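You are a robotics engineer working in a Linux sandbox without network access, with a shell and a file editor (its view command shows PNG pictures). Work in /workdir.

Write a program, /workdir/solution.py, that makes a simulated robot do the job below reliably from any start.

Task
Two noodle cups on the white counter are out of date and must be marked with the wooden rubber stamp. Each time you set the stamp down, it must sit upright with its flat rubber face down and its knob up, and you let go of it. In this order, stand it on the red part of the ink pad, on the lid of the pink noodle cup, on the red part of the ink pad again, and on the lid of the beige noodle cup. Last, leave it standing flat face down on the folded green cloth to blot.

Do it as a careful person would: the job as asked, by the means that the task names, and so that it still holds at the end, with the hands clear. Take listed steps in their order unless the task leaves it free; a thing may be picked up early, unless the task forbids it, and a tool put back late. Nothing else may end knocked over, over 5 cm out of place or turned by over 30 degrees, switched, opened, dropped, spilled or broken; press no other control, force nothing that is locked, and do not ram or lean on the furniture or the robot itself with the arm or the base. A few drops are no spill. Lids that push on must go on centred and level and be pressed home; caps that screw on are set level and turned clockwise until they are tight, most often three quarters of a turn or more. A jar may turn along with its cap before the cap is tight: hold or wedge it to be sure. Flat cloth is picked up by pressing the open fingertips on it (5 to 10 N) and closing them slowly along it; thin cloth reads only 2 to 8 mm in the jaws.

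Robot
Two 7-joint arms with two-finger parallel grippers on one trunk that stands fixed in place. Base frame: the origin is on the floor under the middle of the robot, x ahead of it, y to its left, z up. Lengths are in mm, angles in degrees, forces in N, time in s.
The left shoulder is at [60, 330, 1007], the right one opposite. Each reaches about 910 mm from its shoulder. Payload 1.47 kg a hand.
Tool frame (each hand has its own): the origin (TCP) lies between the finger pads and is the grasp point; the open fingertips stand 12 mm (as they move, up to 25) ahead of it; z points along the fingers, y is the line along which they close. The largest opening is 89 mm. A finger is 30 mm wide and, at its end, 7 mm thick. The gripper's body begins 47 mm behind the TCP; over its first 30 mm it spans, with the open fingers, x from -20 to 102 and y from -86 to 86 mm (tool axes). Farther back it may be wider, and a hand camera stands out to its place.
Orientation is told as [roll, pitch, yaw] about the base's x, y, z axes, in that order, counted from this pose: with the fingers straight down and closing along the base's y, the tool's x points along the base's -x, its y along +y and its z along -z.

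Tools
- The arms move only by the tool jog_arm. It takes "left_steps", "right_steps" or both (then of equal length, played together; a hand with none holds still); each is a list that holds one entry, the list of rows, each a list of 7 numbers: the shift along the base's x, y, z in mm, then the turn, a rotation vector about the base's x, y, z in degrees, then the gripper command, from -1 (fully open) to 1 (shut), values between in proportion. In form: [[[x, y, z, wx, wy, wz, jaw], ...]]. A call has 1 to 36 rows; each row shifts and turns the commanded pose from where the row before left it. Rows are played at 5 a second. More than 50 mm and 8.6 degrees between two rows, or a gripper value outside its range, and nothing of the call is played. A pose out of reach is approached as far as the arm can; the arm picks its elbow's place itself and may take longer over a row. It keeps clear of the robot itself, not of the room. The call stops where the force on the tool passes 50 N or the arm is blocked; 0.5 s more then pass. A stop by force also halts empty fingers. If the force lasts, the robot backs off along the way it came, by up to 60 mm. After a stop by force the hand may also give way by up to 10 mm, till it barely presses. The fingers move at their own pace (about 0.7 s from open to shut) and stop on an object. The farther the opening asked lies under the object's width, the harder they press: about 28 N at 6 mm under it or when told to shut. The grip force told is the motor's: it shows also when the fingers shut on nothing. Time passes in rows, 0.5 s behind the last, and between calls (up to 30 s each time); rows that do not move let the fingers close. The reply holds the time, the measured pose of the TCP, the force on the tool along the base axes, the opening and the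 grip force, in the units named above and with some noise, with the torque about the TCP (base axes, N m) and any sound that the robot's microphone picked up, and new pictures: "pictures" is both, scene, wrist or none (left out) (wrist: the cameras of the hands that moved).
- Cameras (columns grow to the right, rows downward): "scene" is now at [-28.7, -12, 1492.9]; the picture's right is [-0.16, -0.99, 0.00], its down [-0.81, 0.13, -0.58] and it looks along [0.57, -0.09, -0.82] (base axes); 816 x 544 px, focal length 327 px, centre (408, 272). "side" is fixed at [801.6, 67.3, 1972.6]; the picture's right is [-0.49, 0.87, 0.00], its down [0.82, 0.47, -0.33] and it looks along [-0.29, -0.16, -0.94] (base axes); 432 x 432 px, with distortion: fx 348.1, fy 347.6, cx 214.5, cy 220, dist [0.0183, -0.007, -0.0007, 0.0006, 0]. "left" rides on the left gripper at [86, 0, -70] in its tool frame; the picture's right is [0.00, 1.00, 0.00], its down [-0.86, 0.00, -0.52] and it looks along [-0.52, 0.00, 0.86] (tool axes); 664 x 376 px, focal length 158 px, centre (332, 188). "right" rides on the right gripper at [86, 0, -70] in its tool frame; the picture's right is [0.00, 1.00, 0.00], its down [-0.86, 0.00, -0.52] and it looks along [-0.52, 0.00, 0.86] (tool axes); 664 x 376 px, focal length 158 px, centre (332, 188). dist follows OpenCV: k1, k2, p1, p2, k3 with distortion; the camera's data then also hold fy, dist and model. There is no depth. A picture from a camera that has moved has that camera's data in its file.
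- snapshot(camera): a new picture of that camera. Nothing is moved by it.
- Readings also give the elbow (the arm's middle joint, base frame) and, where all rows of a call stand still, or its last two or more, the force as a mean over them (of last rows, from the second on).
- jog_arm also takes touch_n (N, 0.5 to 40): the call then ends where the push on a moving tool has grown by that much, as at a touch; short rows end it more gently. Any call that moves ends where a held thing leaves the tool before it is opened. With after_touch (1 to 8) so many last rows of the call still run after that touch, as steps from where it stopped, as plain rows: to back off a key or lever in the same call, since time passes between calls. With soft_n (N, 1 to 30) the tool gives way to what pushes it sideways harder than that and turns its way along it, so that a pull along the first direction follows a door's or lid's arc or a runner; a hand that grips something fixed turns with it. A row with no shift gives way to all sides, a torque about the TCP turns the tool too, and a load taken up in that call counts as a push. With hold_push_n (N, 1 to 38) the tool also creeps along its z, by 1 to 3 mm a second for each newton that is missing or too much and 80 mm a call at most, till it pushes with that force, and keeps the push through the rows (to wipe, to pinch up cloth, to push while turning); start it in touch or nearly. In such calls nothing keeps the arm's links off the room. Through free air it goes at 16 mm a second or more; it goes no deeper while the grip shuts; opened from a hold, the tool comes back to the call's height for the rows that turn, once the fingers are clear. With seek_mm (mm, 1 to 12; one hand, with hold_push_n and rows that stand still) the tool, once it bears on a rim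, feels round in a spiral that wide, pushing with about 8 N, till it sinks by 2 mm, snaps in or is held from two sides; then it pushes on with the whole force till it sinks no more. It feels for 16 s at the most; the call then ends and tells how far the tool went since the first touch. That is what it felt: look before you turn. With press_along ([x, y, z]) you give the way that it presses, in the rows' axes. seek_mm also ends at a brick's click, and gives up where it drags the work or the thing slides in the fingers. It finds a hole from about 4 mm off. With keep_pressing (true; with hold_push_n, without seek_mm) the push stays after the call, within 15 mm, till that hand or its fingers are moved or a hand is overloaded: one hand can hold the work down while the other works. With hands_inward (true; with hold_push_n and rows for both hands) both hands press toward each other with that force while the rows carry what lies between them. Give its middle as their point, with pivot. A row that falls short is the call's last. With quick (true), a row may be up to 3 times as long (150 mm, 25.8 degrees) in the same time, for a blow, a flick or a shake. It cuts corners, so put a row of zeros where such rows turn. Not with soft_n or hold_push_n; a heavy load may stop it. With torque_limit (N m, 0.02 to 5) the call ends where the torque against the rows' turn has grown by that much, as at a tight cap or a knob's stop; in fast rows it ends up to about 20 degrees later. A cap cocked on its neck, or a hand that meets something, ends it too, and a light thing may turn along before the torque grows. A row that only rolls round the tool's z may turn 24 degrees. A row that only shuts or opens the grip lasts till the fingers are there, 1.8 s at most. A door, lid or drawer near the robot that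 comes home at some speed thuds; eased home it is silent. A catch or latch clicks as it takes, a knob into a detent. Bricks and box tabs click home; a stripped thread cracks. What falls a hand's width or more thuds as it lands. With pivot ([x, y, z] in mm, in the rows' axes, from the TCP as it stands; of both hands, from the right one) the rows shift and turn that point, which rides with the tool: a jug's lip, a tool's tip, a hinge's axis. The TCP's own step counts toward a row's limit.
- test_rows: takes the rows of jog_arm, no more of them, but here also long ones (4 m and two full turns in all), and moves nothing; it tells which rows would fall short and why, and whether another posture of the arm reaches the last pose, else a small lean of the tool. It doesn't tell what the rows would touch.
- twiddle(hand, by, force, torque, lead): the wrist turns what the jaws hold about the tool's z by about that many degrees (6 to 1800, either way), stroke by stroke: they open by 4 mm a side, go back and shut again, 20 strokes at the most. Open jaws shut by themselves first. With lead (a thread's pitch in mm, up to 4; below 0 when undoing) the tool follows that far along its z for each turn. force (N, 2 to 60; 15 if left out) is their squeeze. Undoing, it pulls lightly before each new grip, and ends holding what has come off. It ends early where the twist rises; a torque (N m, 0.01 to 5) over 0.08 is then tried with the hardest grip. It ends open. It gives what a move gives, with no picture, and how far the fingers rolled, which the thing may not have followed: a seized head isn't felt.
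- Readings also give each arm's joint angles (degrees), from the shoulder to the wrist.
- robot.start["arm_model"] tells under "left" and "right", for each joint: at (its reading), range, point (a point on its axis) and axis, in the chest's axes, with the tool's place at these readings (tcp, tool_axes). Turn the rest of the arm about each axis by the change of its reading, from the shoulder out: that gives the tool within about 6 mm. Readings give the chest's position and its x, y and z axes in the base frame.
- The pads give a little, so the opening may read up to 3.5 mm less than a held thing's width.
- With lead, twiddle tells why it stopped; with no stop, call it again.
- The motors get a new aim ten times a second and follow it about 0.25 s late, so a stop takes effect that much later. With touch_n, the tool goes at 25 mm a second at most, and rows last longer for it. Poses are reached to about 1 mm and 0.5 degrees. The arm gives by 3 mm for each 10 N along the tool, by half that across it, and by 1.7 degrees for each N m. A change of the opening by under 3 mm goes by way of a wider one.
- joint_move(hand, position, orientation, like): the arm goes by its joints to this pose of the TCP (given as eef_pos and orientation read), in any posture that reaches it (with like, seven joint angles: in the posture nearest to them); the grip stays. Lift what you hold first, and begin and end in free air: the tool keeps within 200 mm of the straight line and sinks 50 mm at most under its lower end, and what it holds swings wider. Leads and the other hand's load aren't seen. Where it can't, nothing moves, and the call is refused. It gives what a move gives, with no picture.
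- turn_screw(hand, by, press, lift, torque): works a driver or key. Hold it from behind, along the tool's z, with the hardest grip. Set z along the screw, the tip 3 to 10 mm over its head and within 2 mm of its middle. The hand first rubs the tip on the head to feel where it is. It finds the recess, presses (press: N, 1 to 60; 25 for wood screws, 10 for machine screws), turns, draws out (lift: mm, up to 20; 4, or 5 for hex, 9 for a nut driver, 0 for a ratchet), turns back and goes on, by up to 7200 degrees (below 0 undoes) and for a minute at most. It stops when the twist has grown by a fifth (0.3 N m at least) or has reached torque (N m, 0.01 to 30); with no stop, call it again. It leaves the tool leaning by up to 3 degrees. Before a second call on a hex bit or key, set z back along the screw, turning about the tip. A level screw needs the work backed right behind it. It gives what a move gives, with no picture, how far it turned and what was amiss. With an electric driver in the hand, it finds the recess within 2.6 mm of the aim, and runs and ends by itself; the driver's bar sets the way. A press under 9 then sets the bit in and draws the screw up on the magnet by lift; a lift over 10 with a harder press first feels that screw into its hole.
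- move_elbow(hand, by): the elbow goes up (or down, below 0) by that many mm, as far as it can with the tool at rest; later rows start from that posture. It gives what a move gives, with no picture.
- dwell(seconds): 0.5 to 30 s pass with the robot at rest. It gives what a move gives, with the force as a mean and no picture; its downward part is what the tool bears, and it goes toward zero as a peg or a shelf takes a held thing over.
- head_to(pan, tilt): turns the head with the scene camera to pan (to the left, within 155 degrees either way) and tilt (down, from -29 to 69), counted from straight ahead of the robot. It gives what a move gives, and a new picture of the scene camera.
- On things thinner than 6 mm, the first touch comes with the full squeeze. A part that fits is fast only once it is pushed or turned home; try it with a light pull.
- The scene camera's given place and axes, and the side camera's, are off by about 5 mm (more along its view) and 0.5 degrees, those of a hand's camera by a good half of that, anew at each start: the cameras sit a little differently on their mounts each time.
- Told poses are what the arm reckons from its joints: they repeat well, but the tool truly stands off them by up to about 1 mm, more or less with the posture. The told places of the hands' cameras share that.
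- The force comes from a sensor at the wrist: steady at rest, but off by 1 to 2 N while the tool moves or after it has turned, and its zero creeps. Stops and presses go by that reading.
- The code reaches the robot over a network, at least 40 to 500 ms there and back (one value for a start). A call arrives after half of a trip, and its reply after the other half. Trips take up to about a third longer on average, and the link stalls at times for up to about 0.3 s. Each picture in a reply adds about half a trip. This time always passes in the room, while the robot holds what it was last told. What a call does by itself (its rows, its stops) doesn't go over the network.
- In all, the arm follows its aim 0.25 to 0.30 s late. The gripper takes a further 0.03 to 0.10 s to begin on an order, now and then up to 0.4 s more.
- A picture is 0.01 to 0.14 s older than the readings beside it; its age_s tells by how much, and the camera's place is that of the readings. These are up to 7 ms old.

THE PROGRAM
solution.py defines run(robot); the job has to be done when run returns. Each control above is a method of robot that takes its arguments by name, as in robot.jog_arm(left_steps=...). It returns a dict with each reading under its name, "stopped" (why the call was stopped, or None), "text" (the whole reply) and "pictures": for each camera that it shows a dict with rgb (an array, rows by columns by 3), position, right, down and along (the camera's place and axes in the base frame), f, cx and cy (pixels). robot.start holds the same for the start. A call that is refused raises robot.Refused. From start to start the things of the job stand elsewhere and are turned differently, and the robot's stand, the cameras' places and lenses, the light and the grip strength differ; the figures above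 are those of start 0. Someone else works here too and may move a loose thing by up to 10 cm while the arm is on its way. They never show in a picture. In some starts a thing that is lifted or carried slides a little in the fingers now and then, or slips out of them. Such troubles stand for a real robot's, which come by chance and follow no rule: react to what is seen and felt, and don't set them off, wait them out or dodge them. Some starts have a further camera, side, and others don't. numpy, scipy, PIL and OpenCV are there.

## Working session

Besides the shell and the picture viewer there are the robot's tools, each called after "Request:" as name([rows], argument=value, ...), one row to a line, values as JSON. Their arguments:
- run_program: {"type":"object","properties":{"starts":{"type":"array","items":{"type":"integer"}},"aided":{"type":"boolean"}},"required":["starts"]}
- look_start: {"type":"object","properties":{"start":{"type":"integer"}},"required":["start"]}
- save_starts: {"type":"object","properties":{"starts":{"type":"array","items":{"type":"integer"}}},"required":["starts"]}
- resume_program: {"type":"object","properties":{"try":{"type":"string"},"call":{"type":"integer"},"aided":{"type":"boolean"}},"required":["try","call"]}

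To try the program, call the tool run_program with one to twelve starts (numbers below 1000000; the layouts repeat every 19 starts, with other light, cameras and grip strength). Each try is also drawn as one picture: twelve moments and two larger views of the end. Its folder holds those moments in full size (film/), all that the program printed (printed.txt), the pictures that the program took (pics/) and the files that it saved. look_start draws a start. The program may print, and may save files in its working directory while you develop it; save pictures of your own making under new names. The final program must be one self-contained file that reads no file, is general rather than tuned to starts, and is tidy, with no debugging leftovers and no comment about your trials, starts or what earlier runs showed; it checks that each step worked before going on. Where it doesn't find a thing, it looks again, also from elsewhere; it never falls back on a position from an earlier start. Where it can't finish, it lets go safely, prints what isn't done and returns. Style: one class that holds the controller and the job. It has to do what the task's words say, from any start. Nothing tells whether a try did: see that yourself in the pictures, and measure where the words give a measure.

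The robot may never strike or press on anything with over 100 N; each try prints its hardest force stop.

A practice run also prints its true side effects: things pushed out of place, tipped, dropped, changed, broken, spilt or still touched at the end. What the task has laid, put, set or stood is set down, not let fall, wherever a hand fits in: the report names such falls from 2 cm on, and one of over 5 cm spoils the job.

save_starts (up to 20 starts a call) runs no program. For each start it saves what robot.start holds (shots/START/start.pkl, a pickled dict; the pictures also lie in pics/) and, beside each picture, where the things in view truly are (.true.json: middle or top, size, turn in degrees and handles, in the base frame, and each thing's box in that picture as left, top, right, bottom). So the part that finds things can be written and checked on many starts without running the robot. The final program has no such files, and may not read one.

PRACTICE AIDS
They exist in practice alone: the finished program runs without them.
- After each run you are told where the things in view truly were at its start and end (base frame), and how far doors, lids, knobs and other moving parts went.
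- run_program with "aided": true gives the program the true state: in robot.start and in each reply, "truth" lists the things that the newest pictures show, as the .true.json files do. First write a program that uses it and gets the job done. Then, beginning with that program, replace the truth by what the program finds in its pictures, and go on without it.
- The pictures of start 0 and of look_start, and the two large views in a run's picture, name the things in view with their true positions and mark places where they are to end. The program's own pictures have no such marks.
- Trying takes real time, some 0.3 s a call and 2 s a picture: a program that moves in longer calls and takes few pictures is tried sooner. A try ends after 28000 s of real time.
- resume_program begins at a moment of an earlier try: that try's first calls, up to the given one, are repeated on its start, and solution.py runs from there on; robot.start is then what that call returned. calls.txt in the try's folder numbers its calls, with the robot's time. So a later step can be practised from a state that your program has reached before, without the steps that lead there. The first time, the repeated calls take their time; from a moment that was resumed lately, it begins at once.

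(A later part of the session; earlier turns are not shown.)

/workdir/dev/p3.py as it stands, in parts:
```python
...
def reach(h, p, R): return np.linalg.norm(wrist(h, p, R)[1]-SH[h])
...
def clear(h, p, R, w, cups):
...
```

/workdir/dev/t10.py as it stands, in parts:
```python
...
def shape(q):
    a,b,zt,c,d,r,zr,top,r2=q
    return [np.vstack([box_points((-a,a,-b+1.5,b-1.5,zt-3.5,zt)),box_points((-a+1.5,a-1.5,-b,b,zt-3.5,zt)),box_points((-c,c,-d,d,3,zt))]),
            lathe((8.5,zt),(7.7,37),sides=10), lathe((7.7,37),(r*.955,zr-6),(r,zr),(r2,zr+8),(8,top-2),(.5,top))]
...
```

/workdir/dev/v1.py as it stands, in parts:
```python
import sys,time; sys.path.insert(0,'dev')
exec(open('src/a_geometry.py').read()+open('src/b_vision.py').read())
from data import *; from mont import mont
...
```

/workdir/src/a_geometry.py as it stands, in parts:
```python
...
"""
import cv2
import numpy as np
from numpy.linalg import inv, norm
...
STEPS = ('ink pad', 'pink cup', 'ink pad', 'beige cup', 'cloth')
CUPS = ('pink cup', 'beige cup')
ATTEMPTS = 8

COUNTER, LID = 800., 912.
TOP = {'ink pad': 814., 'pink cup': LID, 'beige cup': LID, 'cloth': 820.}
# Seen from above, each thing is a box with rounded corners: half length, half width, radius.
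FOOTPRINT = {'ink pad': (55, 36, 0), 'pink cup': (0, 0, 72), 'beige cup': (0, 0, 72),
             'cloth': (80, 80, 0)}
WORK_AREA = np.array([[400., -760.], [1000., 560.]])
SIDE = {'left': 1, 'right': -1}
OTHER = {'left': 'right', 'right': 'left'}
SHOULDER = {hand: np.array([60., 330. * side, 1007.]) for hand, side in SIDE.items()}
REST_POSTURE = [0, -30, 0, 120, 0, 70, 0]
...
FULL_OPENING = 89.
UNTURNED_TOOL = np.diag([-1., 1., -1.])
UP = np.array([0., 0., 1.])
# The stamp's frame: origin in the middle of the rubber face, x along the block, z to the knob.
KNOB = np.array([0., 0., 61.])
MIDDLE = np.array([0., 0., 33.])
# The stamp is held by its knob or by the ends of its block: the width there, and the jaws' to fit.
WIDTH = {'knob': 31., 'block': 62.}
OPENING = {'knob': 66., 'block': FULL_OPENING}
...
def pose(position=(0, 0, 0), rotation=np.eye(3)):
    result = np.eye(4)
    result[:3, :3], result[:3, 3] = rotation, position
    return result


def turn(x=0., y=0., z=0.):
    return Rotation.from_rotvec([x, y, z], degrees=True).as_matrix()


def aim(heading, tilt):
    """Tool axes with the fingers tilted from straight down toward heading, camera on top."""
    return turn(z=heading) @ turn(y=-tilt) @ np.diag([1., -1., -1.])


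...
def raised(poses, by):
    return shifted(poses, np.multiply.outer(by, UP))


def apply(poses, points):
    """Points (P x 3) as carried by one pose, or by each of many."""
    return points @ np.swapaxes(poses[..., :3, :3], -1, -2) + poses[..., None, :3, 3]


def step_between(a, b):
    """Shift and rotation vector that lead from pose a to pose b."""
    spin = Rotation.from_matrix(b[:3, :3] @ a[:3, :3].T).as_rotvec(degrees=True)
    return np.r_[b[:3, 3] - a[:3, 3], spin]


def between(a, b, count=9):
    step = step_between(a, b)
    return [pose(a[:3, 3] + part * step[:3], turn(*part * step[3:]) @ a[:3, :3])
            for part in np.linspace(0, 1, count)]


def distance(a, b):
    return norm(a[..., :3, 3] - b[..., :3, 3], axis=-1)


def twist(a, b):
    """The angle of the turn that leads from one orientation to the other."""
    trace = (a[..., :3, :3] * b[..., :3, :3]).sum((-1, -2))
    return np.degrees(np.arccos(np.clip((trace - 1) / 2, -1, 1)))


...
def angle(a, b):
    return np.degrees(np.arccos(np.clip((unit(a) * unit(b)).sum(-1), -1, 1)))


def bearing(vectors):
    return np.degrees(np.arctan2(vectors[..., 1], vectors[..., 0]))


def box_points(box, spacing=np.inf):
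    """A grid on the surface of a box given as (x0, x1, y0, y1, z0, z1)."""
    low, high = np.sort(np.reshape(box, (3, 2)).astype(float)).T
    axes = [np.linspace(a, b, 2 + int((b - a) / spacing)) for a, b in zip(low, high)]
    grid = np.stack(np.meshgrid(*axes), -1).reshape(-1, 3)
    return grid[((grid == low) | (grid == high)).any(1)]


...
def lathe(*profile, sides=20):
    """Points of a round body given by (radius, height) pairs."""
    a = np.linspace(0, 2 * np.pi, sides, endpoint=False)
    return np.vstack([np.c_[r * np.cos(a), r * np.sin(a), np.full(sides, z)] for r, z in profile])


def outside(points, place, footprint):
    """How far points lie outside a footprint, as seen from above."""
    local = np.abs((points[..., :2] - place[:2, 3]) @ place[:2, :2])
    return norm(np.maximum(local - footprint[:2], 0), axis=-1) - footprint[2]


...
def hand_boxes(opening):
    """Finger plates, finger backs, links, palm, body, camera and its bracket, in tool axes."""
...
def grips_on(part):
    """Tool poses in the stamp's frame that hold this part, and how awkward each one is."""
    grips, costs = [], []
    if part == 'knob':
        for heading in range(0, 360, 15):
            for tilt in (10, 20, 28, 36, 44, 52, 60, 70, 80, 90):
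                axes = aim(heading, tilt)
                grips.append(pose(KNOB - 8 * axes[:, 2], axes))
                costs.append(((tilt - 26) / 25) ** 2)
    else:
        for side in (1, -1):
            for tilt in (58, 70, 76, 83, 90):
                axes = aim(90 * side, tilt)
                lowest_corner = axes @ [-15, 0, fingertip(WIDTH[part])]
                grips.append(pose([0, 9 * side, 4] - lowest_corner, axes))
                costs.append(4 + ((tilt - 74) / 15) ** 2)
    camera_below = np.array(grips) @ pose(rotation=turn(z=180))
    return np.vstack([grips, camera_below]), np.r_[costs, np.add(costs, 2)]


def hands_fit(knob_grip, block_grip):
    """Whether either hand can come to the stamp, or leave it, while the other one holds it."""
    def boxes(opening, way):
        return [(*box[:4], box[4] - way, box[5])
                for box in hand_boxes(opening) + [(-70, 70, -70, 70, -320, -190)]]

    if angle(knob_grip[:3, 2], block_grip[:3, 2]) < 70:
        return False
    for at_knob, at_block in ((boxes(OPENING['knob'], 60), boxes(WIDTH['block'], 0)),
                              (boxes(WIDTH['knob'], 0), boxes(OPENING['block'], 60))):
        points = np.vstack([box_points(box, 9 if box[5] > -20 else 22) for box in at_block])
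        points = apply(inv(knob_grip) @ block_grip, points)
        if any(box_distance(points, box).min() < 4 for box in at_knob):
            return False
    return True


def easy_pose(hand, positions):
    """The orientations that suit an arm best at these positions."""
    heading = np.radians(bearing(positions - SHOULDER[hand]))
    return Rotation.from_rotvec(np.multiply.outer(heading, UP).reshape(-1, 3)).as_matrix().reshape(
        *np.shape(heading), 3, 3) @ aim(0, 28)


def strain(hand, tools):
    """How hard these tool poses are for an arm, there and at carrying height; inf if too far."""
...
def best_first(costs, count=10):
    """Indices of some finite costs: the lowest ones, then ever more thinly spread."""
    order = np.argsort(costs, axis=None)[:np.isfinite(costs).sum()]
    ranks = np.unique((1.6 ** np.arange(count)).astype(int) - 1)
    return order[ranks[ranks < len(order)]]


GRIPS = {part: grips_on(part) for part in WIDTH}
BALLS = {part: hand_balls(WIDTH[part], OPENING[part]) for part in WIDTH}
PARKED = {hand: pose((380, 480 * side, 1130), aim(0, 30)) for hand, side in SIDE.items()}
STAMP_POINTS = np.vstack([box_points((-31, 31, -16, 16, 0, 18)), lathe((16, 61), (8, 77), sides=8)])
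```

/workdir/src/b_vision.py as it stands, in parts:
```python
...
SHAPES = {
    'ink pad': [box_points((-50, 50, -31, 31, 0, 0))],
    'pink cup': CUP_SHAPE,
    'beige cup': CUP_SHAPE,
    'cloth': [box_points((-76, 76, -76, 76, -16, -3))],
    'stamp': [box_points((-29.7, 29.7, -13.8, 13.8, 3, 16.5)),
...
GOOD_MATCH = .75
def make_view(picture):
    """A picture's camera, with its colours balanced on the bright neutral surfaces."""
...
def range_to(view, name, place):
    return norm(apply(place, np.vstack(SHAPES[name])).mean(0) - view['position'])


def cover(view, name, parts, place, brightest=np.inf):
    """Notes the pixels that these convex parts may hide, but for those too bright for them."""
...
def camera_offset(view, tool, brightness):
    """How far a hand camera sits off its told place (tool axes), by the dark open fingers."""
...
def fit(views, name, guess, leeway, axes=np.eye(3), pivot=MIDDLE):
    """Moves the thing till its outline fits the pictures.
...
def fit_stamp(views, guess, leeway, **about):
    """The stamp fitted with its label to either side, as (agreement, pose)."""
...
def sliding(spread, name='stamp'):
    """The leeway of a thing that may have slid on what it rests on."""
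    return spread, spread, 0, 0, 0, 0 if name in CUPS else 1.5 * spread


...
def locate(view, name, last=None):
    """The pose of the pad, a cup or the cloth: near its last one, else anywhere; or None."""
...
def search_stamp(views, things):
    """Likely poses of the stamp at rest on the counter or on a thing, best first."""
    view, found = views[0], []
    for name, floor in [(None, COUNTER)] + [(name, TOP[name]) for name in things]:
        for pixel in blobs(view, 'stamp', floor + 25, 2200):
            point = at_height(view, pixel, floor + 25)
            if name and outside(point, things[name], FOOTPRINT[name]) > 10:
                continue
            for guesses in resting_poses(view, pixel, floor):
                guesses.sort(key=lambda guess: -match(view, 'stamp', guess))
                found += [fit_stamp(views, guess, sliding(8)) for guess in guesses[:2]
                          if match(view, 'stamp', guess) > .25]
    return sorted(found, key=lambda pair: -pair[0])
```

```bash
cd /workdir && python3 - <<'EOF'
a=open('src/a_geometry.py').read()
a=a.replace("""FOOTPRINT = {'ink pad': (55, 36, 0), 'pink cup': (0, 0, 72), 'beige cup': (0, 0, 72),
             'cloth': (80, 80, 0)}""","""FOOTPRINT = {'ink pad': (45, 26, 10), 'pink cup': (0, 0, 72), 'beige cup': (0, 0, 72),
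             'cloth': (65, 65, 15)}""")
a=a.replace("ATTEMPTS = 8","ROUNDS_PER_STEP = 12")
a=a.replace("OTHER = {'left': 'right', 'right': 'left'}","OTHER = {'left': 'right', 'right': 'left', 'knob': 'block', 'block': 'knob'}")
a=a.replace("KNOB - 8 * axes[:, 2]","HOLD[part] - 10 * axes[:, 2]")
a=a.replace("KNOB = np.array([0., 0., 61.])\n","")
a=a.replace("""# The stamp is held by its knob or by the ends of its block: the width there, and the jaws' to fit.
""","""# It is held by its knob or by the ends of its block: the point, the width and the jaws' opening.
HOLD = {'knob': np.array([0., 0., 61.]), 'block': np.array([0., 0., 11.])}
""")
a=a.replace("def hands_fit(knob_grip, block_grip):","def hands_fit(knob, block, margin):")
a=a.replace('"""Whether either hand can come to the stamp, or leave it, while the other one holds it."""','"""Whether, with these two grips, either hand can come or go while the other one holds."""')
a=a.replace("knob_grip","knob").replace("block_grip","block").replace(".min() < 4 for box",".min() < margin for box")
a=a.replace("import cv2\n","from itertools import islice\n\nimport cv2\n")
a=a.replace("GRIPS = {part: grips_on","""def backed(tool, way):
    return tool @ pose((0, 0, -way))


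GRIPS = {part: grips_on""")
a=a.replace("STAMP_POINTS = np.vstack([box_points((-31, 31, -16, 16, 0, 18)), lathe((16, 61), (8, 77), sides=8)])","""STAMP_POINTS = np.vstack([box_points((-31, 31, -16, 16, 0, 18)), lathe((16, 61), (8, 77), sides=8)])
RUBBER = box_points((-29, 29, -14, 14, 0, 0))""")
open('src/a_geometry.py','w').write(a)
b=open('src/b_vision.py').read()
b=b.replace("""            if name and outside(point, things[name], FOOTPRINT[name]) > 10:
                continue
""","""            if any(out > 10 if other == name else out < -9 and TOP[other] > floor for other, out in (
                    (other, outside(point, things[other], FOOTPRINT[other])) for other in things)):
                continue
""")
b=b.replace("""            if any(out > 10 if other == name else out < -9 and TOP[other] > floor for other, out in (
                    (other, outside(point, things[other], FOOTPRINT[other])) for other in things)):
                continue
""","""            off = {other: outside(point, things[other], FOOTPRINT[other]) for other in things}
            if off.get(name, 0) > 10 or any(off[other] < -9 and TOP[other] > floor for other in off):
                continue
""")
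open('src/b_vision.py','w').write(b)
EOF
cat > src/c_job.py <<'EOF'
# ---------------------------------------------------------------- the job

class Stamper:
    """Drives the robot through the job.

    Whatever goes wrong within a step raises RuntimeError: the hands back off, look again and
    take the step up from the state they find. LookupError ends the job.
    """

    def __init__(self, robot):
        self.robot = robot
        self.readings = robot.start
        self.jaws = dict.fromkeys(SIDE, FULL_OPENING)
        self.camera_offset = dict.fromkeys(SIDE, np.zeros(3))
        self.things = {}
        self.missing = set(TOP)
        self.stamp = None  # its pose while it rests at a known place
        self.last_seen = np.r_[WORK_AREA.mean(0), COUNTER]
        self.set_on = None  # what it was last let go on
        self.holder = self.part = self.held = None  # hand, part in its jaws, pose in tool axes

    # -------- steps

    def run(self):
        done = 0
        try:
            self.get_ready()
            for target in STEPS[:-1]:
                self.stand_on(target)
                done += 1
            self.finish_on(STEPS[-1])
            print('Both cups are stamped and the stamp stands on the cloth.')
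        except (RuntimeError, LookupError, self.robot.Refused) as trouble:
            self.give_up()
            print(f'Stopped: {trouble}. Not done: standing the stamp on the',
                  ', then the '.join(STEPS[done:]))

    def get_ready(self):
        """Takes the arms out of the head's view and finds how the hand cameras sit."""
        for hand in SIDE:
            first = self.robot.start['pictures'][hand]['rgb'] * (self.width(hand) > 87)
            self.set_jaws(hand, FULL_OPENING)
            self.rest(hand)
            picture = self.robot.snapshot(camera=hand)['pictures'][hand]
            brightness = np.maximum(first, picture['rgb']).max(2)
            self.camera_offset[hand] = camera_offset(make_view(picture), self.tool(hand), brightness)
        self.readings = self.robot.head_to(pan=0, tilt=45)

    def stand_on(self, target):
        """Works till the stamp has been let go on the target and is seen to stand there."""
        for _ in range(ROUNDS_PER_STEP):
            try:
                self.find_things()
                if not self.holder:
                    if self.stamp is None:
                        self.find_stamp()
                    if self.set_on == target and self.is_on(target, self.stamp):
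                        return
                    self.pick_up(target)
                if not (self.set_down(target) or self.pass_on(target) or self.set_down('counter')):
                    raise RuntimeError('the stamp cannot be stood up with this grip')
            except (RuntimeError, self.robot.Refused) as trouble:
                print(f'On the way to the {target}: {trouble}.')
                self.back_off()
        raise RuntimeError(f'the stamp could not be stood on the {target}')

    def finish_on(self, target):
        """The last step, looked at once more with both hands clear."""
        for _ in range(3):
            self.stand_on(target)
            for hand in SIDE:
                self.park(hand)
            agreement, _ = fit_stamp([self.look('scene')], self.stamp, sliding(10))
            if agreement > .6 and self.is_on(target, self.stamp):
                return
            self.stamp = None
        self.stand_on(target)
        for hand in SIDE:
            self.park(hand)

    def pick_up(self, target):
        hand, part, grip = self.choose_grip(target)
        self.travel(hand, self.over_stamp(self.stamp @ grip, part))
        self.set_jaws(hand, OPENING[part])
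        self.watch_stamp(hand)
        goal = self.stamp @ grip
        if self.clearance(goal, BALLS[part]) < -3:
            raise RuntimeError('there is no room for the hand at the stamp')
        self.move(hand, [self.over_stamp(goal, part)])
        self.feel_toward(hand, goal, pace=5, force=5)
        short = self.tool(hand)[2, 3] - goal[2, 3]
        if short > 7:
            raise RuntimeError('the hand met something on its way to the stamp')
        self.watch_stamp(hand)
        self.move(hand, [raised(self.stamp @ grip, short + 1 if short > 2 else 0)], pace=5)
        self.take_hold(hand, part, self.stamp)
        self.rise(hand)
        self.look('scene')

    def set_down(self, target):
        """Stands the held stamp on the target and lets go; False if this grip doesn't allow it."""
        def goal():
            return self.things.get(target, np.eye(4)) @ spot @ inv(self.held)

        hand, spot = self.holder, self.choose_spot(target)
        if spot is None:
            return False
        for height, tolerance in ((LID + 26 - TOP.get(target, COUNTER), 30), (16, 12)):
            self.travel(hand, raised(goal(), height))
            self.watch_target(hand, target, tolerance)
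            if self.clearance(goal(), BALLS[self.part]) < -4:
                raise RuntimeError('there is no room for the hand')
        self.move(hand, [raised(goal(), 14)], pace=8)
        self.touch_down(hand, goal())
        self.watch_target(hand, target, 30)
        place = self.tool(hand) @ self.held
        if not self.is_on(target, place):
            raise RuntimeError('the stamp does not sit well')
        part, self.set_on = self.part, target
        self.let_go(hand)
        self.stamp = pose(np.r_[place[:2, 3], TOP.get(target, COUNTER)], turn(z=bearing(place[:, 0])))
        self.move(hand, [self.over_stamp(self.tool(hand), part)], pace=15)
        self.watch_stamp(hand)
        return True

    def touch_down(self, hand, goal):
        """Lowers the stamp till it bears; a touch that comes early has to be felt twice."""
        before = np.inf
        for _ in range(3):
            if not self.feel_toward(hand, raised(goal, -18), pace=1.5, force=3):
                raise RuntimeError('the stamp met nothing to stand on')
            short = self.tool(hand)[2, 3] - goal[2, 3]
            if short < 5 or before - short < 2:
                return
            before = short
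        raise RuntimeError('the stamp did not come to bear')

    def pass_on(self, target):
        """Hands the stamp to the other hand in the air; False if that is of no use."""
        giver, taker, part = self.holder, OTHER[self.holder], OTHER[self.part]
        plans = self.handovers(giver, self.part, inv(self.held)[None], np.zeros(1), target, margin=2)
        for _, _, meeting, grip in islice(plans, 0, 24, 3):
            if self.can_follow(giver, self.route(giver, meeting @ inv(self.held))):
                self.travel(giver, meeting @ inv(self.held))
                start = backed(meeting @ grip, 140)
                if self.can_follow(taker, self.route(taker, start) + [meeting @ grip]):
                    break
        else:
            return False
        self.travel(taker, start)
        self.set_jaws(taker, OPENING[part])
        try:
            self.move(taker, [backed(meeting @ grip, 65)], pace=25)
            views = [self.look(giver), self.look(taker)]
            agreement, place = fit_stamp(views, self.tool(giver) @ self.held, (3, 3, 3, 4, 4, 4))
            if agreement < .65:
                raise RuntimeError('the second hand does not see the stamp well')
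            self.held = inv(self.tool(giver)) @ place
            if not hands_fit(**{self.part: inv(self.held), part: grip}, margin=1):
                raise RuntimeError('the stamp has shifted in the fingers')
            self.move(taker, [backed(place @ grip, 55)], pace=10)
            self.feel_toward(taker, place @ grip, pace=5, force=4)
            if distance(self.tool(taker), place @ grip) > 5:
                raise RuntimeError('the second hand met something on its way to the stamp')
            self.take_hold(taker, part, place)
        finally:
            leaver = giver if self.holder == taker else taker
            self.set_jaws(leaver, OPENING[part if leaver == taker else OTHER[part]])
            self.move(leaver, [backed(self.tool(leaver), 110)], pace=20)
            self.park(leaver)
        return True

    def back_off(self):
        """Lifts the hands clear; what isn't held will be looked for anew."""
        if self.stamp is not None:
            self.last_seen, self.stamp = self.stamp[:3, 3], None
        for hand in SIDE:
            try:
                self.rise(hand)
            except (RuntimeError, self.robot.Refused) as trouble:
                print(f'While backing off: {trouble}.')

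    def give_up(self):
        """Stands the stamp on the cloth or the counter, else lays it down, and clears the hands."""
        def lay_down(hand):
            self.feel_toward(hand, raised(self.tool(hand), COUNTER - self.tool(hand)[2, 3]), 3, 3)
            self.let_go(hand)

        actions = (lambda: self.holder and 'cloth' not in self.missing and self.set_down('cloth'),
                   lambda: self.holder and self.set_down('counter'),
                   lambda: self.holder and lay_down(self.holder),
                   lambda: self.holder == 'left' or self.park('left'),
                   lambda: self.holder == 'right' or self.park('right'))
        for action in actions:
            try:
                action()
            except (RuntimeError, LookupError, self.robot.Refused) as trouble:
                print(f'While clearing up: {trouble}.')
            self.back_off()

    # -------- looking

    def look(self, camera):
        """Takes a picture and brings the places of the things, and of a held stamp, up to date."""
        view = make_view(self.robot.snapshot(camera=camera)['pictures'][camera])
        if camera in SIDE:
            view['position'] += self.tool(camera)[:3, :3] @ self.camera_offset[camera]
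        for hand in SIDE:
            parts = [box_points(box) for box in hand_boxes(self.width(hand))]
            cover(view, hand, parts[:8], self.tool(hand), brightest=.42)
            cover(view, hand, parts[8:], self.tool(hand))
        if camera == self.holder:
            self.refit_held(view)
        stamp = self.tool(self.holder) @ self.held if self.holder else self.stamp
        if stamp is not None:
            cover(view, 'stamp', SHAPES['stamp'], stamp)
        view['seen'] = set()
        for name in (*CUPS, 'ink pad', 'cloth'):
            last = self.things.get(name)
            place = locate(view, name, last)
            farness = np.inf if place is None else range_to(view, name, place)
            if farness < (520 if camera in SIDE else 2000):
                view['seen'].add(name)
                if last is None or farness < 400 or distance(place, last) > 25:
                    self.things[name] = place
            if name in CUPS and name in self.things:
                cover(view, name, SHAPES[name], self.things[name])
        self.missing -= view['seen']
        return view

    def refit_held(self, view):
        """Follows the stamp when it has slid in the fingers."""
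        tool = self.tool(self.holder)
        believed = tool @ self.held
        leeway = np.array((2, 1, 2, 5, 5, 5) if self.part == 'knob' else (2, 1, 2, 2, 6, 2))
        for scale in (1, 3):
            agreement, place = fit_stamp([view], believed, scale * leeway,
                                         axes=tool[:3, :3], pivot=HOLD[self.part])
            if agreement > .8:
                if twist(place, believed) > 3.5 or distance(place, believed) > 4:
                    self.held = inv(tool) @ place
                return

    def watch_stamp(self, hand):
        agreement, place = fit_stamp([self.look(hand)], self.stamp, sliding(5))
        if agreement < GOOD_MATCH or distance(place, self.stamp) > 12:
            raise RuntimeError('the stamp is not where it was')
        self.stamp = place

    def watch_target(self, hand, target, tolerance):
        last, seen = self.things.get(target), self.look(hand)['seen']
        if last is None:
            return
        if target not in seen:
            self.missing.add(target)
            raise RuntimeError('it is not where it was')
        if distance(self.things[target], last) > tolerance or twist(self.things[target], last) > 15:
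            raise RuntimeError('it has been moved')

    def is_on(self, target, stamp):
        """Whether a stamp at this pose stands upright with all its face on the target."""
        if angle(stamp[:3, 2], UP) > 9:
            return False
        if target not in self.things:
            return True
        face = apply(inv(self.things[target]) @ stamp, RUBBER)
        limit = {'ink pad': (50, 31, 0), 'cloth': (76, 76, 0)}.get(target, (0, 0, 60))
        return outside(face, np.eye(4), limit).max() <= 0 and abs(face[:, 2].mean()) < 13

    def views_around(self, point):
        """Pictures from one place after another."""
        for hand in SIDE:
            if not self.is_parked(hand):
                yield self.look(hand)
        for hand in SIDE:
            if hand != self.holder:
                self.park(hand)
        yield self.look('scene')
        if 'side' in self.robot.start['pictures']:
            yield self.look('side')
        for shift in ((0, 150), (0, -150), (70, 0), (0, 400), (0, -400), (0, 650), (0, -650)):
            spot = np.r_[point[:2] + shift, COUNTER]
            if -600 < spot[1] < 420:
                hand = self.move_to_view(spot)
                if hand:
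                    yield self.look(hand)

    def move_to_view(self, point, aside=0):
        """Points a hand camera at a point of the counter; gives the hand, None if out of reach."""
        hand = self.holder or ('left' if point[1] > 200 else 'right')
        self.park(OTHER[hand])
        options = [(tilt, way) for tilt in (30, 42, 54, 66) for way in (160, 230, 330)]
        axes = [aim(bearing(point - SHOULDER[hand]), tilt) for tilt, _ in options]
        tools = np.array([self.at_safe_height(hand, pose(point - a @ [-24, aside, way], a))
                          for a, (_, way) in zip(axes, options)])
        for index in best_first(strain(hand, tools) + [way / 25 for _, way in options], 5):
            if self.can_follow(hand, self.route(hand, tools[index])):
                self.travel(hand, tools[index])
                return hand
        return None

    def find_things(self):
        if self.missing:
            known = [self.things[name][:3, 3] for name in self.missing if name in self.things]
            for _ in self.views_around(known[0] if known else self.last_seen):
                if not self.missing:
                    return
            raise LookupError('not found: the ' + ', the '.join(sorted(self.missing)))

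    def find_stamp(self):
        rejected = []
        for view in self.views_around(self.last_seen):
            tried = []
            for agreement, place in search_stamp([view], self.things):
                fresh = (all(distance(place, other) > 90 for other in tried)
                         and sum(distance(place, other) < 60 for other in rejected) < 2)
                if agreement > .55 and fresh and len(tried) < 2:
                    if self.inspect(apply(place, MIDDLE[None])[0]):
                        return
                    tried.append(place)
            rejected += tried
        raise LookupError('the stamp is not to be found within reach')

    def inspect(self, point):
        """Looks at a point from two sides; if the stamp is there, finds how it stands or lies."""
        views = []
        for aside in (45, -45):
            hand = self.move_to_view(point, aside)
            if not hand:
                return False
            views.append(self.look(hand))
        found = [pair for pair in search_stamp(views, self.things)
                 if norm(pair[1][:2, 3] - point[:2]) < 150]
        if not found:
            return False
        agreement, place = found[0]
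        leaning = [fit_stamp(views, guess, (5, 5, 8, 14, 14, 10)) for _, guess in found[:3]]
        best, lean = max(leaning, key=lambda pair: pair[0])
        if best > agreement + .06:
            agreement, place = best, lean
        if agreement > GOOD_MATCH:
            self.stamp = place
        return agreement > GOOD_MATCH

    # -------- planning

    def choose_grip(self, target):
        """The hand, the stamp's part and the grip that get the stamp to the target most easily."""
        picks = {(hand, part): self.picks(hand, part) for hand in SIDE for part in GRIPS}
        for plans in (lambda: self.direct_plans(picks, target),
                      lambda: self.handover_plans(picks, target),
                      lambda: self.direct_plans(picks, 'counter')):
            options = plans()
            for index in best_first(np.array([option[0] for option in options])):
                _, hand, part, grip, end = options[index]
                self.park(OTHER[hand])
                tool = self.stamp @ grip
                way = self.route(hand, self.over_stamp(tool, part)) + [tool]
                if self.can_follow(hand, way + self.route(hand, end, tool, (part, inv(grip)))):
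                    return hand, part, grip
        for hand in SIDE:
            self.park(hand)
        raise RuntimeError('no hand can take the stamp where it is')

    def picks(self, hand, part):
        """The grips that can take the stamp where it rests, and their costs."""
        grips, costs = GRIPS[part]
        tools = self.stamp @ grips
        lift = np.maximum(-self.clearance(tools, BALLS[part]), 0)
        tools = raised(tools, lift)
        costs = costs + strain(hand, tools) + lift / 5
        costs += 2 if self.is_parked(hand) else (twist(tools, self.tool(hand)) / 120) ** 2
        usable = (np.isfinite(costs) & (np.abs(tools[:, 2, 1]) < .3)
                  & (lift < (1 if self.stamp[2, 2] > .9 else 9)))
        return inv(self.stamp) @ tools[usable], costs[usable]

    def direct_plans(self, picks, target):
        options = []
        for (hand, part), (grips, costs) in picks.items():
            for grip, cost, ends, more in zip(grips, costs, *self.placings(hand, part, grips, target)):
                options.append((cost + more.min(), hand, part, grip, ends[more.argmin()]))
        return options

    def handover_plans(self, picks, target):
        return [(cost, hand, part, grip, meeting @ grip) for (hand, part), pick in picks.items()
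                for cost, grip, meeting, _ in islice(self.handovers(hand, part, *pick, target, 5), 12)]

    def handovers(self, giver, part, grips, costs, target, margin):
        """Ways to pass the stamp on, best first: cost, first grip, stamp's pose, second grip."""
        taker, (takes, later) = OTHER[giver], GRIPS[OTHER[part]]
        later = later + self.placings(taker, OTHER[part], takes, target)[1].min(1)
        takes, later = takes[np.isfinite(later)], later[np.isfinite(later)]
        meetings = np.array([pose((self.middle_x(), y, LID + 50), turn(z=yaw))
                             for y in (-120, -20, 80) for yaw in range(0, 360, 15)])
        total = ((costs[:, None] + strain(giver, meetings @ grips[:, None]))[:, None]
                 + later[:, None] + strain(taker, meetings @ takes[:, None]))
        least = total.min(-1)
        for index in np.argsort(least, axis=None)[:min(np.isfinite(least).sum(), 3000)]:
            first, second = np.unravel_index(index, least.shape)
            pair = {part: grips[first], OTHER[part]: takes[second]}
            if hands_fit(**pair, margin=margin):
                meeting = meetings[total[first, second].argmin()]
                room = min(self.clearance(meeting @ pair[p], BALLS[p], LID + 22) for p in pair)
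                yield least[first, second], grips[first], raised(meeting, max(-room, -20)), takes[second]

    def choose_spot(self, target):
        """Where on the target, in its frame, the held stamp is best stood; None if nowhere."""
        hand = self.holder
        (tools,), (costs,) = self.placings(hand, self.part, inv(self.held)[None], target, slack=3)
        for index in best_first(costs + (twist(tools, self.tool(hand)) / 120) ** 2, 8):
            if self.can_follow(hand, self.route(hand, tools[index])):
                return inv(self.things.get(target, np.eye(4))) @ tools[index] @ self.held
        return None

    def placings(self, hand, part, grips, target, slack=0):
        """For each grip, the tool poses that stand the stamp on the target, and their costs."""
        spots, costs = self.spots(hand, target)
        tools = spots @ grips[:, None]
        costs = costs + strain(hand, tools)
        fair = costs < costs.min(1, keepdims=True) + 10
        fair[fair] = self.clearance(tools[fair], BALLS[part]) > -slack
        return tools, np.where(fair, costs, np.inf)

    def spots(self, hand, target):
        """Poses of the stamp standing on the target, and their costs."""
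        if target == 'ink pad':
            options = [(self.things[target] @ pose(rotation=turn(z=half + skew)), (skew / 12) ** 2)
                       for half in (0, 180) for skew in (0, -8, 8, -16, 16)]
        elif target == 'counter':
            points = np.array([(self.middle_x() + x, y, COUNTER)
                               for x in (-50, 0, 50) for y in range(-300, 301, 60)])
            room = np.min([outside(points, place, FOOTPRINT[name]) - 72 * (name == 'ink pad')
                           for name, place in self.things.items()], axis=0)
            costs = (points[:, 1] / 150) ** 2 + np.maximum(60 - room, 0)
            options = [(pose(points[index], turn(z=yaw)), costs[index])
                       for index in np.argsort(costs)[:3] for yaw in range(0, 360, 20)]
        else:
            middle = self.things[target][:3, 3]
            outward = bearing(middle - SHOULDER[hand])
            nearer = turn(z=outward) @ [-30 if target == 'cloth' else -12, 0, 0]
            # Before the long way to the cloth, the block is best left square to the arm.
            square = 3 * (target == STEPS[-2])
            options = [(pose(middle + part * nearer, turn(z=outward + yaw)),
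                        2 * part + square * np.cos(np.radians(yaw)) ** 2)
                       for part in (0, 1) for yaw in range(0, 360, 15)]
        return np.array([spot for spot, _ in options]), np.array([cost for _, cost in options])

    def middle_x(self):
        """A depth that lies well within the counter."""
        return np.mean([place[0, 3] for place in self.things.values()])

    def clearance(self, tools, balls, floor=COUNTER, mind_stamp=False):
        """How far each tool pose could sink before these balls meet the floor or a thing."""
        obstacles = [(place, FOOTPRINT[name], TOP[name]) for name, place in self.things.items()]
        if mind_stamp and self.stamp is not None:
            top = apply(self.stamp, STAMP_POINTS)[:, 2].max()
            obstacles.append((self.stamp @ pose(MIDDLE, self.stamp[:3, :3].T), (0, 0, 60), top + 14))
        points, radii = apply(tools, balls[:, :3]), balls[:, 3]
        under = np.full(points.shape[:-1], floor)
        for place, footprint, top in obstacles:
            under[(outside(points, place, footprint) < radii + 4) & (under < top)] = top
        return (points[..., 2] - radii - under).min(-1)

    def over_stamp(self, tool, part):
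        return raised(tool, max(-self.clearance(tool, BALLS[part], mind_stamp=True), 0))

    def lack_of_height(self, hand, tools, load=None, high=True):
        """How far tool poses lie under the height for travel, either far (high) or near."""
        load = load or (hand == self.holder and (self.part, self.held))
        floor = LID + 20 if high else COUNTER + 6
        if load:
            stamp = np.c_[apply(load[1], STAMP_POINTS), np.full(len(STAMP_POINTS), 5)]
            return -self.clearance(tools, np.vstack([BALLS[load[0]], stamp]), floor)
        if self.stamp is None and not self.holder:  # it might stand on a lid
            floor = LID + 88
        return -self.clearance(tools, BALLS['knob'], floor, mind_stamp=True)

    def at_safe_height(self, hand, tool):
        return raised(tool, max(self.lack_of_height(hand, tool), 0))

    def route(self, hand, goal, start=None, load=None):
        """Poses that lead up, across and down to the goal, clear of the things."""
        start = self.tool(hand) if start is None else start
        middle = (start[:3, 3] + goal[:3, 3]) / 2
        easy, stops = pose(middle, easy_pose(hand, middle)), [start, goal]
        if twist(start, goal) > 30 and max(twist(start, easy), twist(goal, easy)) > 100:
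            stops.insert(1, easy)  # the wrist cannot turn all the way round
        way = np.vstack([between(a, b) for a, b in zip(stops, stops[1:])])
        far = norm((goal - start)[:2, 3]) > 70
        level = (way[:, 2, 3] + self.lack_of_height(hand, way, load, high=far)).max()
        return [raised(stop, max(level - stop[2, 3], 0)) for stop in stops] + [goal]

    # -------- moving

    def tool(self, hand):
        axes = Rotation.from_euler('xyz', self.readings[f'{hand}_orientation'], degrees=True)
        return pose(self.readings[f'{hand}_eef_pos'], axes.as_matrix() @ UNTURNED_TOOL)

    def width(self, hand):
        return self.readings[f'{hand}_gripper_width']

    def is_parked(self, hand):
        return distance(self.tool(hand), PARKED[hand]) < 20

    def rows(self, hand, poses, pace, spin=7.5):
        """Rows that lead through the poses, by at most pace mm and spin degrees each."""
        rows, at = [], self.tool(hand)
        for goal in poses:
            step = step_between(at, goal)
            count = int(np.ceil(max(norm(step[:3]) / pace, norm(step[3:]) / spin) - 1e-4))
            rows += [[*(step / count).tolist(), self.jaw_command(hand)] for _ in range(count)]
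            at = goal
        return rows or [self.still_row(hand)]

    def jaw_command(self, hand):
        return 1 - 2 * self.jaws[hand] / FULL_OPENING

    def still_row(self, hand):
        return [0] * 6 + [self.jaw_command(hand)]

    def can_follow(self, hand, poses):
        try:
            reply = self.robot.test_rows(**{f'{hand}_steps': [self.rows(hand, poses, 150, 35)]})
        except self.robot.Refused:
            return False
        return 'fall short' not in reply['text']

    def play(self, hand, rows, **options):
        """Plays rows and minds the held stamp; gives the reason if they were stopped."""
        for first in range(0, len(rows), 36):
            self.readings = self.robot.jog_arm(**{f'{hand}_steps': [rows[first:first + 36]]}, **options)
            stopped = self.readings['stopped']
            if self.holder and self.width(self.holder) < WIDTH[self.part] - 8:
                self.readings = self.robot.dwell(seconds=1.5)
                if self.width(self.holder) < 8:
                    self.last_seen, self.holder = self.tool(self.holder)[:3, 3], None
                    raise RuntimeError('the stamp slipped out of the fingers')
            if stopped:
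                return stopped
        return None

    def move(self, hand, poses, pace=15, tolerance=8):
        stopped = self.play(hand, self.rows(hand, poses, pace) + [self.still_row(hand)])
        if stopped or distance(self.tool(hand), poses[-1]) > tolerance:
            raise RuntimeError(stopped or f'the {hand} hand did not reach its aim')

    def feel_toward(self, hand, goal, pace, force):
        """Moves slowly till the goal or a touch; tells whether it touched."""
        return bool(self.play(hand, self.rows(hand, [goal], pace), touch_n=force))

    def travel(self, hand, goal, tolerance=8):
        if hand != self.holder:
            self.jaws[hand] = OPENING['knob']
        self.move(hand, self.route(hand, goal), 25 if hand == self.holder else 42, tolerance)

    def rise(self, hand):
        goal = self.at_safe_height(hand, self.tool(hand))
        if distance(goal, self.tool(hand)) > 2:
            self.move(hand, [goal], pace=20, tolerance=40)

    def park(self, hand):
        if not self.is_parked(hand):
            self.travel(hand, PARKED[hand], tolerance=np.inf)
            self.rest(hand)

    def rest(self, hand):
        """Brings an arm that is in free air to its parking place, in its usual posture."""
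        axes = Rotation.from_matrix(PARKED[hand][:3, :3] @ UNTURNED_TOOL)
        try:
            self.readings = self.robot.joint_move(
                hand=hand, position=PARKED[hand][:3, 3].tolist(), like=REST_POSTURE,
                orientation=axes.as_euler('xyz', degrees=True).tolist())
        except self.robot.Refused:
            self.travel(hand, PARKED[hand], tolerance=60)

    def set_jaws(self, hand, opening):
        self.jaws[hand] = opening
        if abs(self.width(hand) - opening) > 3:
            self.play(hand, [self.still_row(hand)])

    def take_hold(self, hand, part, stamp):
        self.set_jaws(hand, 0)
        if abs(self.width(hand) - WIDTH[part]) > 5:
            self.set_jaws(hand, OPENING[part])
            raise RuntimeError(f'the jaws did not close on the {part}')
        held = inv(self.tool(hand)) @ stamp
        held[1, 3] -= apply(held, HOLD[part][None])[0, 1]  # the jaws centre what they hold
        self.holder, self.part, self.held = hand, part, held
        self.stamp = self.set_on = None

    def let_go(self, hand):
        self.last_seen, self.holder = self.tool(hand)[:3, 3], None
        self.set_jaws(hand, OPENING[self.part])
        if self.width(hand) < WIDTH[self.part] + 10:
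            self.set_jaws(hand, FULL_OPENING)


def run(robot):
    Stamper(robot).run()
EOF
cat > dev/harness.py <<'EOF'


# ---- development harness (never part of the final file)
import sys as _sys, time as _time, pickle as _pickle, traceback as _tb
class _Proxy:
    def __init__(s, robot):
        s.r = robot; s.start = robot.start; s.Refused = robot.Refused; s.truth = {}; s.n = 0; s.t = 0; s.hook = None; s.log = []
    def __getattr__(s, name):
        f = getattr(s.r, name)
        def call(**kw):
            s.n += 1
            if s.hook:
                kw = s.hook(name, kw) or kw
            try: r = f(**kw)
            except s.Refused as e:
                print('    REFUSED', name, e); raise
            for t in r.get('truth') or []: s.truth[t['name']] = t
            s.t = r.get('time_s', s.t)
            if name == 'test_rows' and 'every row is in reach' not in r['text']: print('    test:', r['text'][:260].replace('\n', ' | '))
            if name != 'test_rows':
                heard = [l for l in r['text'].split('\n') if l.startswith('heard')]
                if heard or (r['stopped'] and 'as much as was asked' not in r['stopped']): print('    !', s.n, heard, r['stopped'])
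            return r
        return call
_N = {'ink pad': 'ink pad', 'pink cup': 'prawn noodle cup', 'beige cup': 'mushroom noodle cup', 'cloth': 'folded cleaning cloth'}
def _wrap(job, px, name):
    f = getattr(job, name)
    def g(*a, **k):
        c = _time.process_time(); n0 = px.n
        r = f(*a, **k)
        args = [x for x in a if isinstance(x, str)]; extra = ''
        if name == 'choose_grip':
            t = job.stamp @ r[2]; extra = f'{r[0]} {r[1]} tilt {angle(t[:3,2],-UP):.0f} head {bearing(t[:3,2]):.0f} strain {strain(r[0],t):.1f} cam {t[2,0]:.1f}'
        elif name == 'look':
            extra = ' '.join(x[:4] for x in sorted(r['seen']))
            for n, tn in _N.items():
                t = px.truth.get(tn)
                if t and n in r['seen'] and (n != 'ink pad' or 'top' in t):
                    e = norm(job.things[n][:2, 3] - t.get('top', t.get('centre'))[:2])
                    if e > 8: extra += f' ERR {n} {e:.0f}'
        elif name in ('inspect', 'set_down', 'pass_on'): extra = str(r)
        elif name == 'choose_spot': extra = 'None' if r is None else str(np.round(r[:2, 3]))
        if name in ('look', 'watch_stamp', 'inspect', 'take_hold', 'touch_down'):
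            S = job.tool(job.holder) @ job.held if job.holder else job.stamp
            t = px.truth.get('rubber stamp')
            if S is not None and (name != 'look' or job.holder):
                k = apply(S, HOLD['knob'][None])[0]
                extra += f' | knob {np.round(k)} tilt {angle(S[:3,2],UP):.0f} yaw {bearing(S[:,0]):.0f}'
                if t and 'handles' in t and name != 'touch_down': extra += f" err {np.round(k-t['handles'][0])} true tilt {t['tilt']} yaw {t['yaw']}"
        if name in ('take_hold', 'touch_down'):
            h = a[0]; extra += f" w {job.width(h)} F {job.readings[h+'_wrist_force']} j {np.round(job.readings[h+'_joint angles'])}"
        print(f'{px.t:6.1f} #{px.n} {name} {args} {extra} cpu {_time.process_time()-c:.1f}')
        return r
    setattr(job, name, g)
_fit_stamp = fit_stamp
def run(robot):
    real = _sys.stdout; _sys.stdout = open('out.txt', 'w', buffering=1)
    np.set_printoptions(suppress=True, linewidth=200)
    px = _Proxy(robot); job = Stamper(px)
    for name in 'look watch_stamp inspect choose_grip choose_spot take_hold touch_down set_down pass_on stand_on rest'.split(): _wrap(job, px, name)
    if '_setup' in globals(): _setup(job, px)
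    try: job.run()
    except Exception: _tb.print_exc(file=_sys.stdout)
    print('offsets', {h: np.round(o, 1) for h, o in job.camera_offset.items()})
    _sys.stdout = real
    for l in open('out.txt'):
        if l[0].isalpha() and not l.startswith('offsets'): print(l.rstrip()[:200])
EOF
cat > build.sh <<'EOF'
#!/bin/sh
# ./build.sh -> clean solution.py ; ./build.sh dev [extra.py] -> with harness
cd /workdir
cat src/a_geometry.py src/b_vision.py src/c_job.py > solution.py
if [ "$1" = dev ]; then cat dev/harness.py $2 >> solution.py; fi
python3 -m py_compile solution.py && wc -l solution.py
EOF
chmod +x build.sh; ./build.sh dev
```

```text
1186 solution.py
```

Request:
run_program(starts=[0,2], aided=true)

```text
start 0: the program ran to its end; ended at 157 s after 143 calls; force stops 0; side effects: none; picture: runs/010_start0/film.png
truly, at the start (base frame, mm): rubber stamp middle [495.0, 17.0, 839.0], turned -78.0 degrees; ink pad top [673.0, -124.0, 814.0], turned -50.0 degrees; prawn noodle cup middle [730.0, 70.0, 856.0], turned -90.0 degrees; mushroom noodle cup middle [650.0, -488.0, 856.0], turned 131.0 degrees; folded cleaning cloth middle [593.0, 312.0, 810.0], turned 146.0 degrees
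truly, at the end (base frame, mm): rubber stamp middle [593.0, 311.0, 859.0], turned -29.0 degrees; ink pad top [673.0, -124.0, 814.0], turned -50.0 degrees; prawn noodle cup middle [730.0, 70.0, 856.0], turned -90.0 degrees; mushroom noodle cup middle [650.0, -488.0, 856.0], turned 131.0 degrees; folded cleaning cloth middle [593.0, 312.0, 810.0], turned 146.0 degrees; scan key middle [665.0, 560.0, 829.0], slid to -0.0 (shut 0.0, open 2.0); price checker middle [680.0, 560.0, 814.0], turned -90.0 degrees
truly, parts that move: scan key slides from 0 (shut) to 2 (open) mm: -0 at the start, -0 to -0 on the way, -0 at the end; spray bottle trigger turns from 0 (shut) to 20 (open) degrees: -0 at the start, -0 to -0 on the way, -0 at the end; right counter drawer slides from 0 (shut) to 380 (open) mm: 0 at the start, 0 to 0 on the way, 0 at the end; rusk price key slides from 0 (shut) to 2 (open) mm: -0 at the start, -0 to -0 on the way, -0 at the end; biscuit price key slides from 0 (shut) to 2 (open) mm: -0 at the start, -0 to -0 on the way, -0 at the end; sweets price key slides from 0 (shut) to 2 (open) mm: -0 at the start, -0 to -0 on the way, -0 at the end; print key slides from 0 (shut) to 2 (open) mm: -0 at the start, -0 to -0 on the way, -0 at the end; left counter drawer slides from 0 (shut) to 380 (open) mm: 0 at the start, 0 to 0 on the way, 0 at the end
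On the way to the ink pad: it is not where it was.
On the way to the ink pad: it is not where it was.
On the way to the ink pad: it is not where it was.
On the way to the ink pad: it is not where it was.
On the way to the ink pad: it is not where it was.
On the way to the ink pad: it is not where it was.
On the way to the ink pad: it is not where it was.
On the way to the ink pad: it is not where it was.
On the way to the ink pad: it is not where it was.
On the way to the ink pad: it is not where it was.
On the way to the ink pad: it is not where it was.
On the way to the ink pad: it is not where it was.
Stopped: the stamp could not be stood on the ink pad. Not done: standing the stamp on the ink pad, then the beige cup, then the cloth

start 2: the program ran to its end; ended at 152 s after 137 calls; force stops 0; side effects: none; picture: runs/010_start2/film.png
truly, at the start (base frame, mm): rubber stamp middle [642.0, 79.0, 839.0], turned -16.0 degrees; ink pad top [752.0, -146.0, 814.0], turned 67.0 degrees; prawn noodle cup middle [768.0, 44.0, 856.0], turned 87.0 degrees; mushroom noodle cup middle [660.0, -358.0, 856.0], turned 110.0 degrees; folded cleaning cloth middle [708.0, 318.0, 810.0], turned -162.0 degrees
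truly, at the end (base frame, mm): rubber stamp middle [676.0, 119.0, 839.0], turned -116.0 degrees; ink pad top [752.0, -146.0, 814.0], turned 67.0 degrees; prawn noodle cup middle [768.0, 44.0, 856.0], turned 87.0 degrees; mushroom noodle cup middle [660.0, -358.0, 856.0], turned 110.0 degrees; folded cleaning cloth middle [708.0, 318.0, 810.0], turned -162.0 degrees
truly, parts that move: shop scale tare button slides from 0 (shut) to 2 (open) mm: -0 at the start, -0 to -0 on the way, -0 at the end; biscuit price key slides from 0 (shut) to 2 (open) mm: -0 at the start, -0 to -0 on the way, -0 at the end; left counter drawer slides from 0 (shut) to 380 (open) mm: 0 at the start, 0 to 0 on the way, 0 at the end; rusk price key slides from 0 (shut) to 2 (open) mm: -0 at the start, -0 to -0 on the way, -0 at the end; sweets price key slides from 0 (shut) to 2 (open) mm: -0 at the start, -0 to -0 on the way, -0 at the end; print key slides from 0 (shut) to 2 (open) mm: -0 at the start, -0 to -0 on the way, -0 at the end; printer lid turns from 0 (shut) to 105 (open) degrees: -0 at the start, -0 to -0 on the way, -0 at the end
On the way to the ink pad: it is not where it was.
On the way to the ink pad: it is not where it was.
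On the way to the ink pad: it is not where it was.
On the way to the ink pad: it is not where it was.
On the way to the ink pad: it is not where it was.
On the way to the ink pad: it is not where it was.
On the way to the ink pad: it is not where it was.
On the way to the ink pad: it is not where it was.
On the way to the ink pad: it is not where it was.
On the way to the ink pad: it is not where it was.
On the way to the ink pad: it is not where it was.
On the way to the ink pad: it is not where it was.
Stopped: the stamp could not be stood on the ink pad. Not done: standing the stamp on the ink pad, then the beige cup, then the cloth
```

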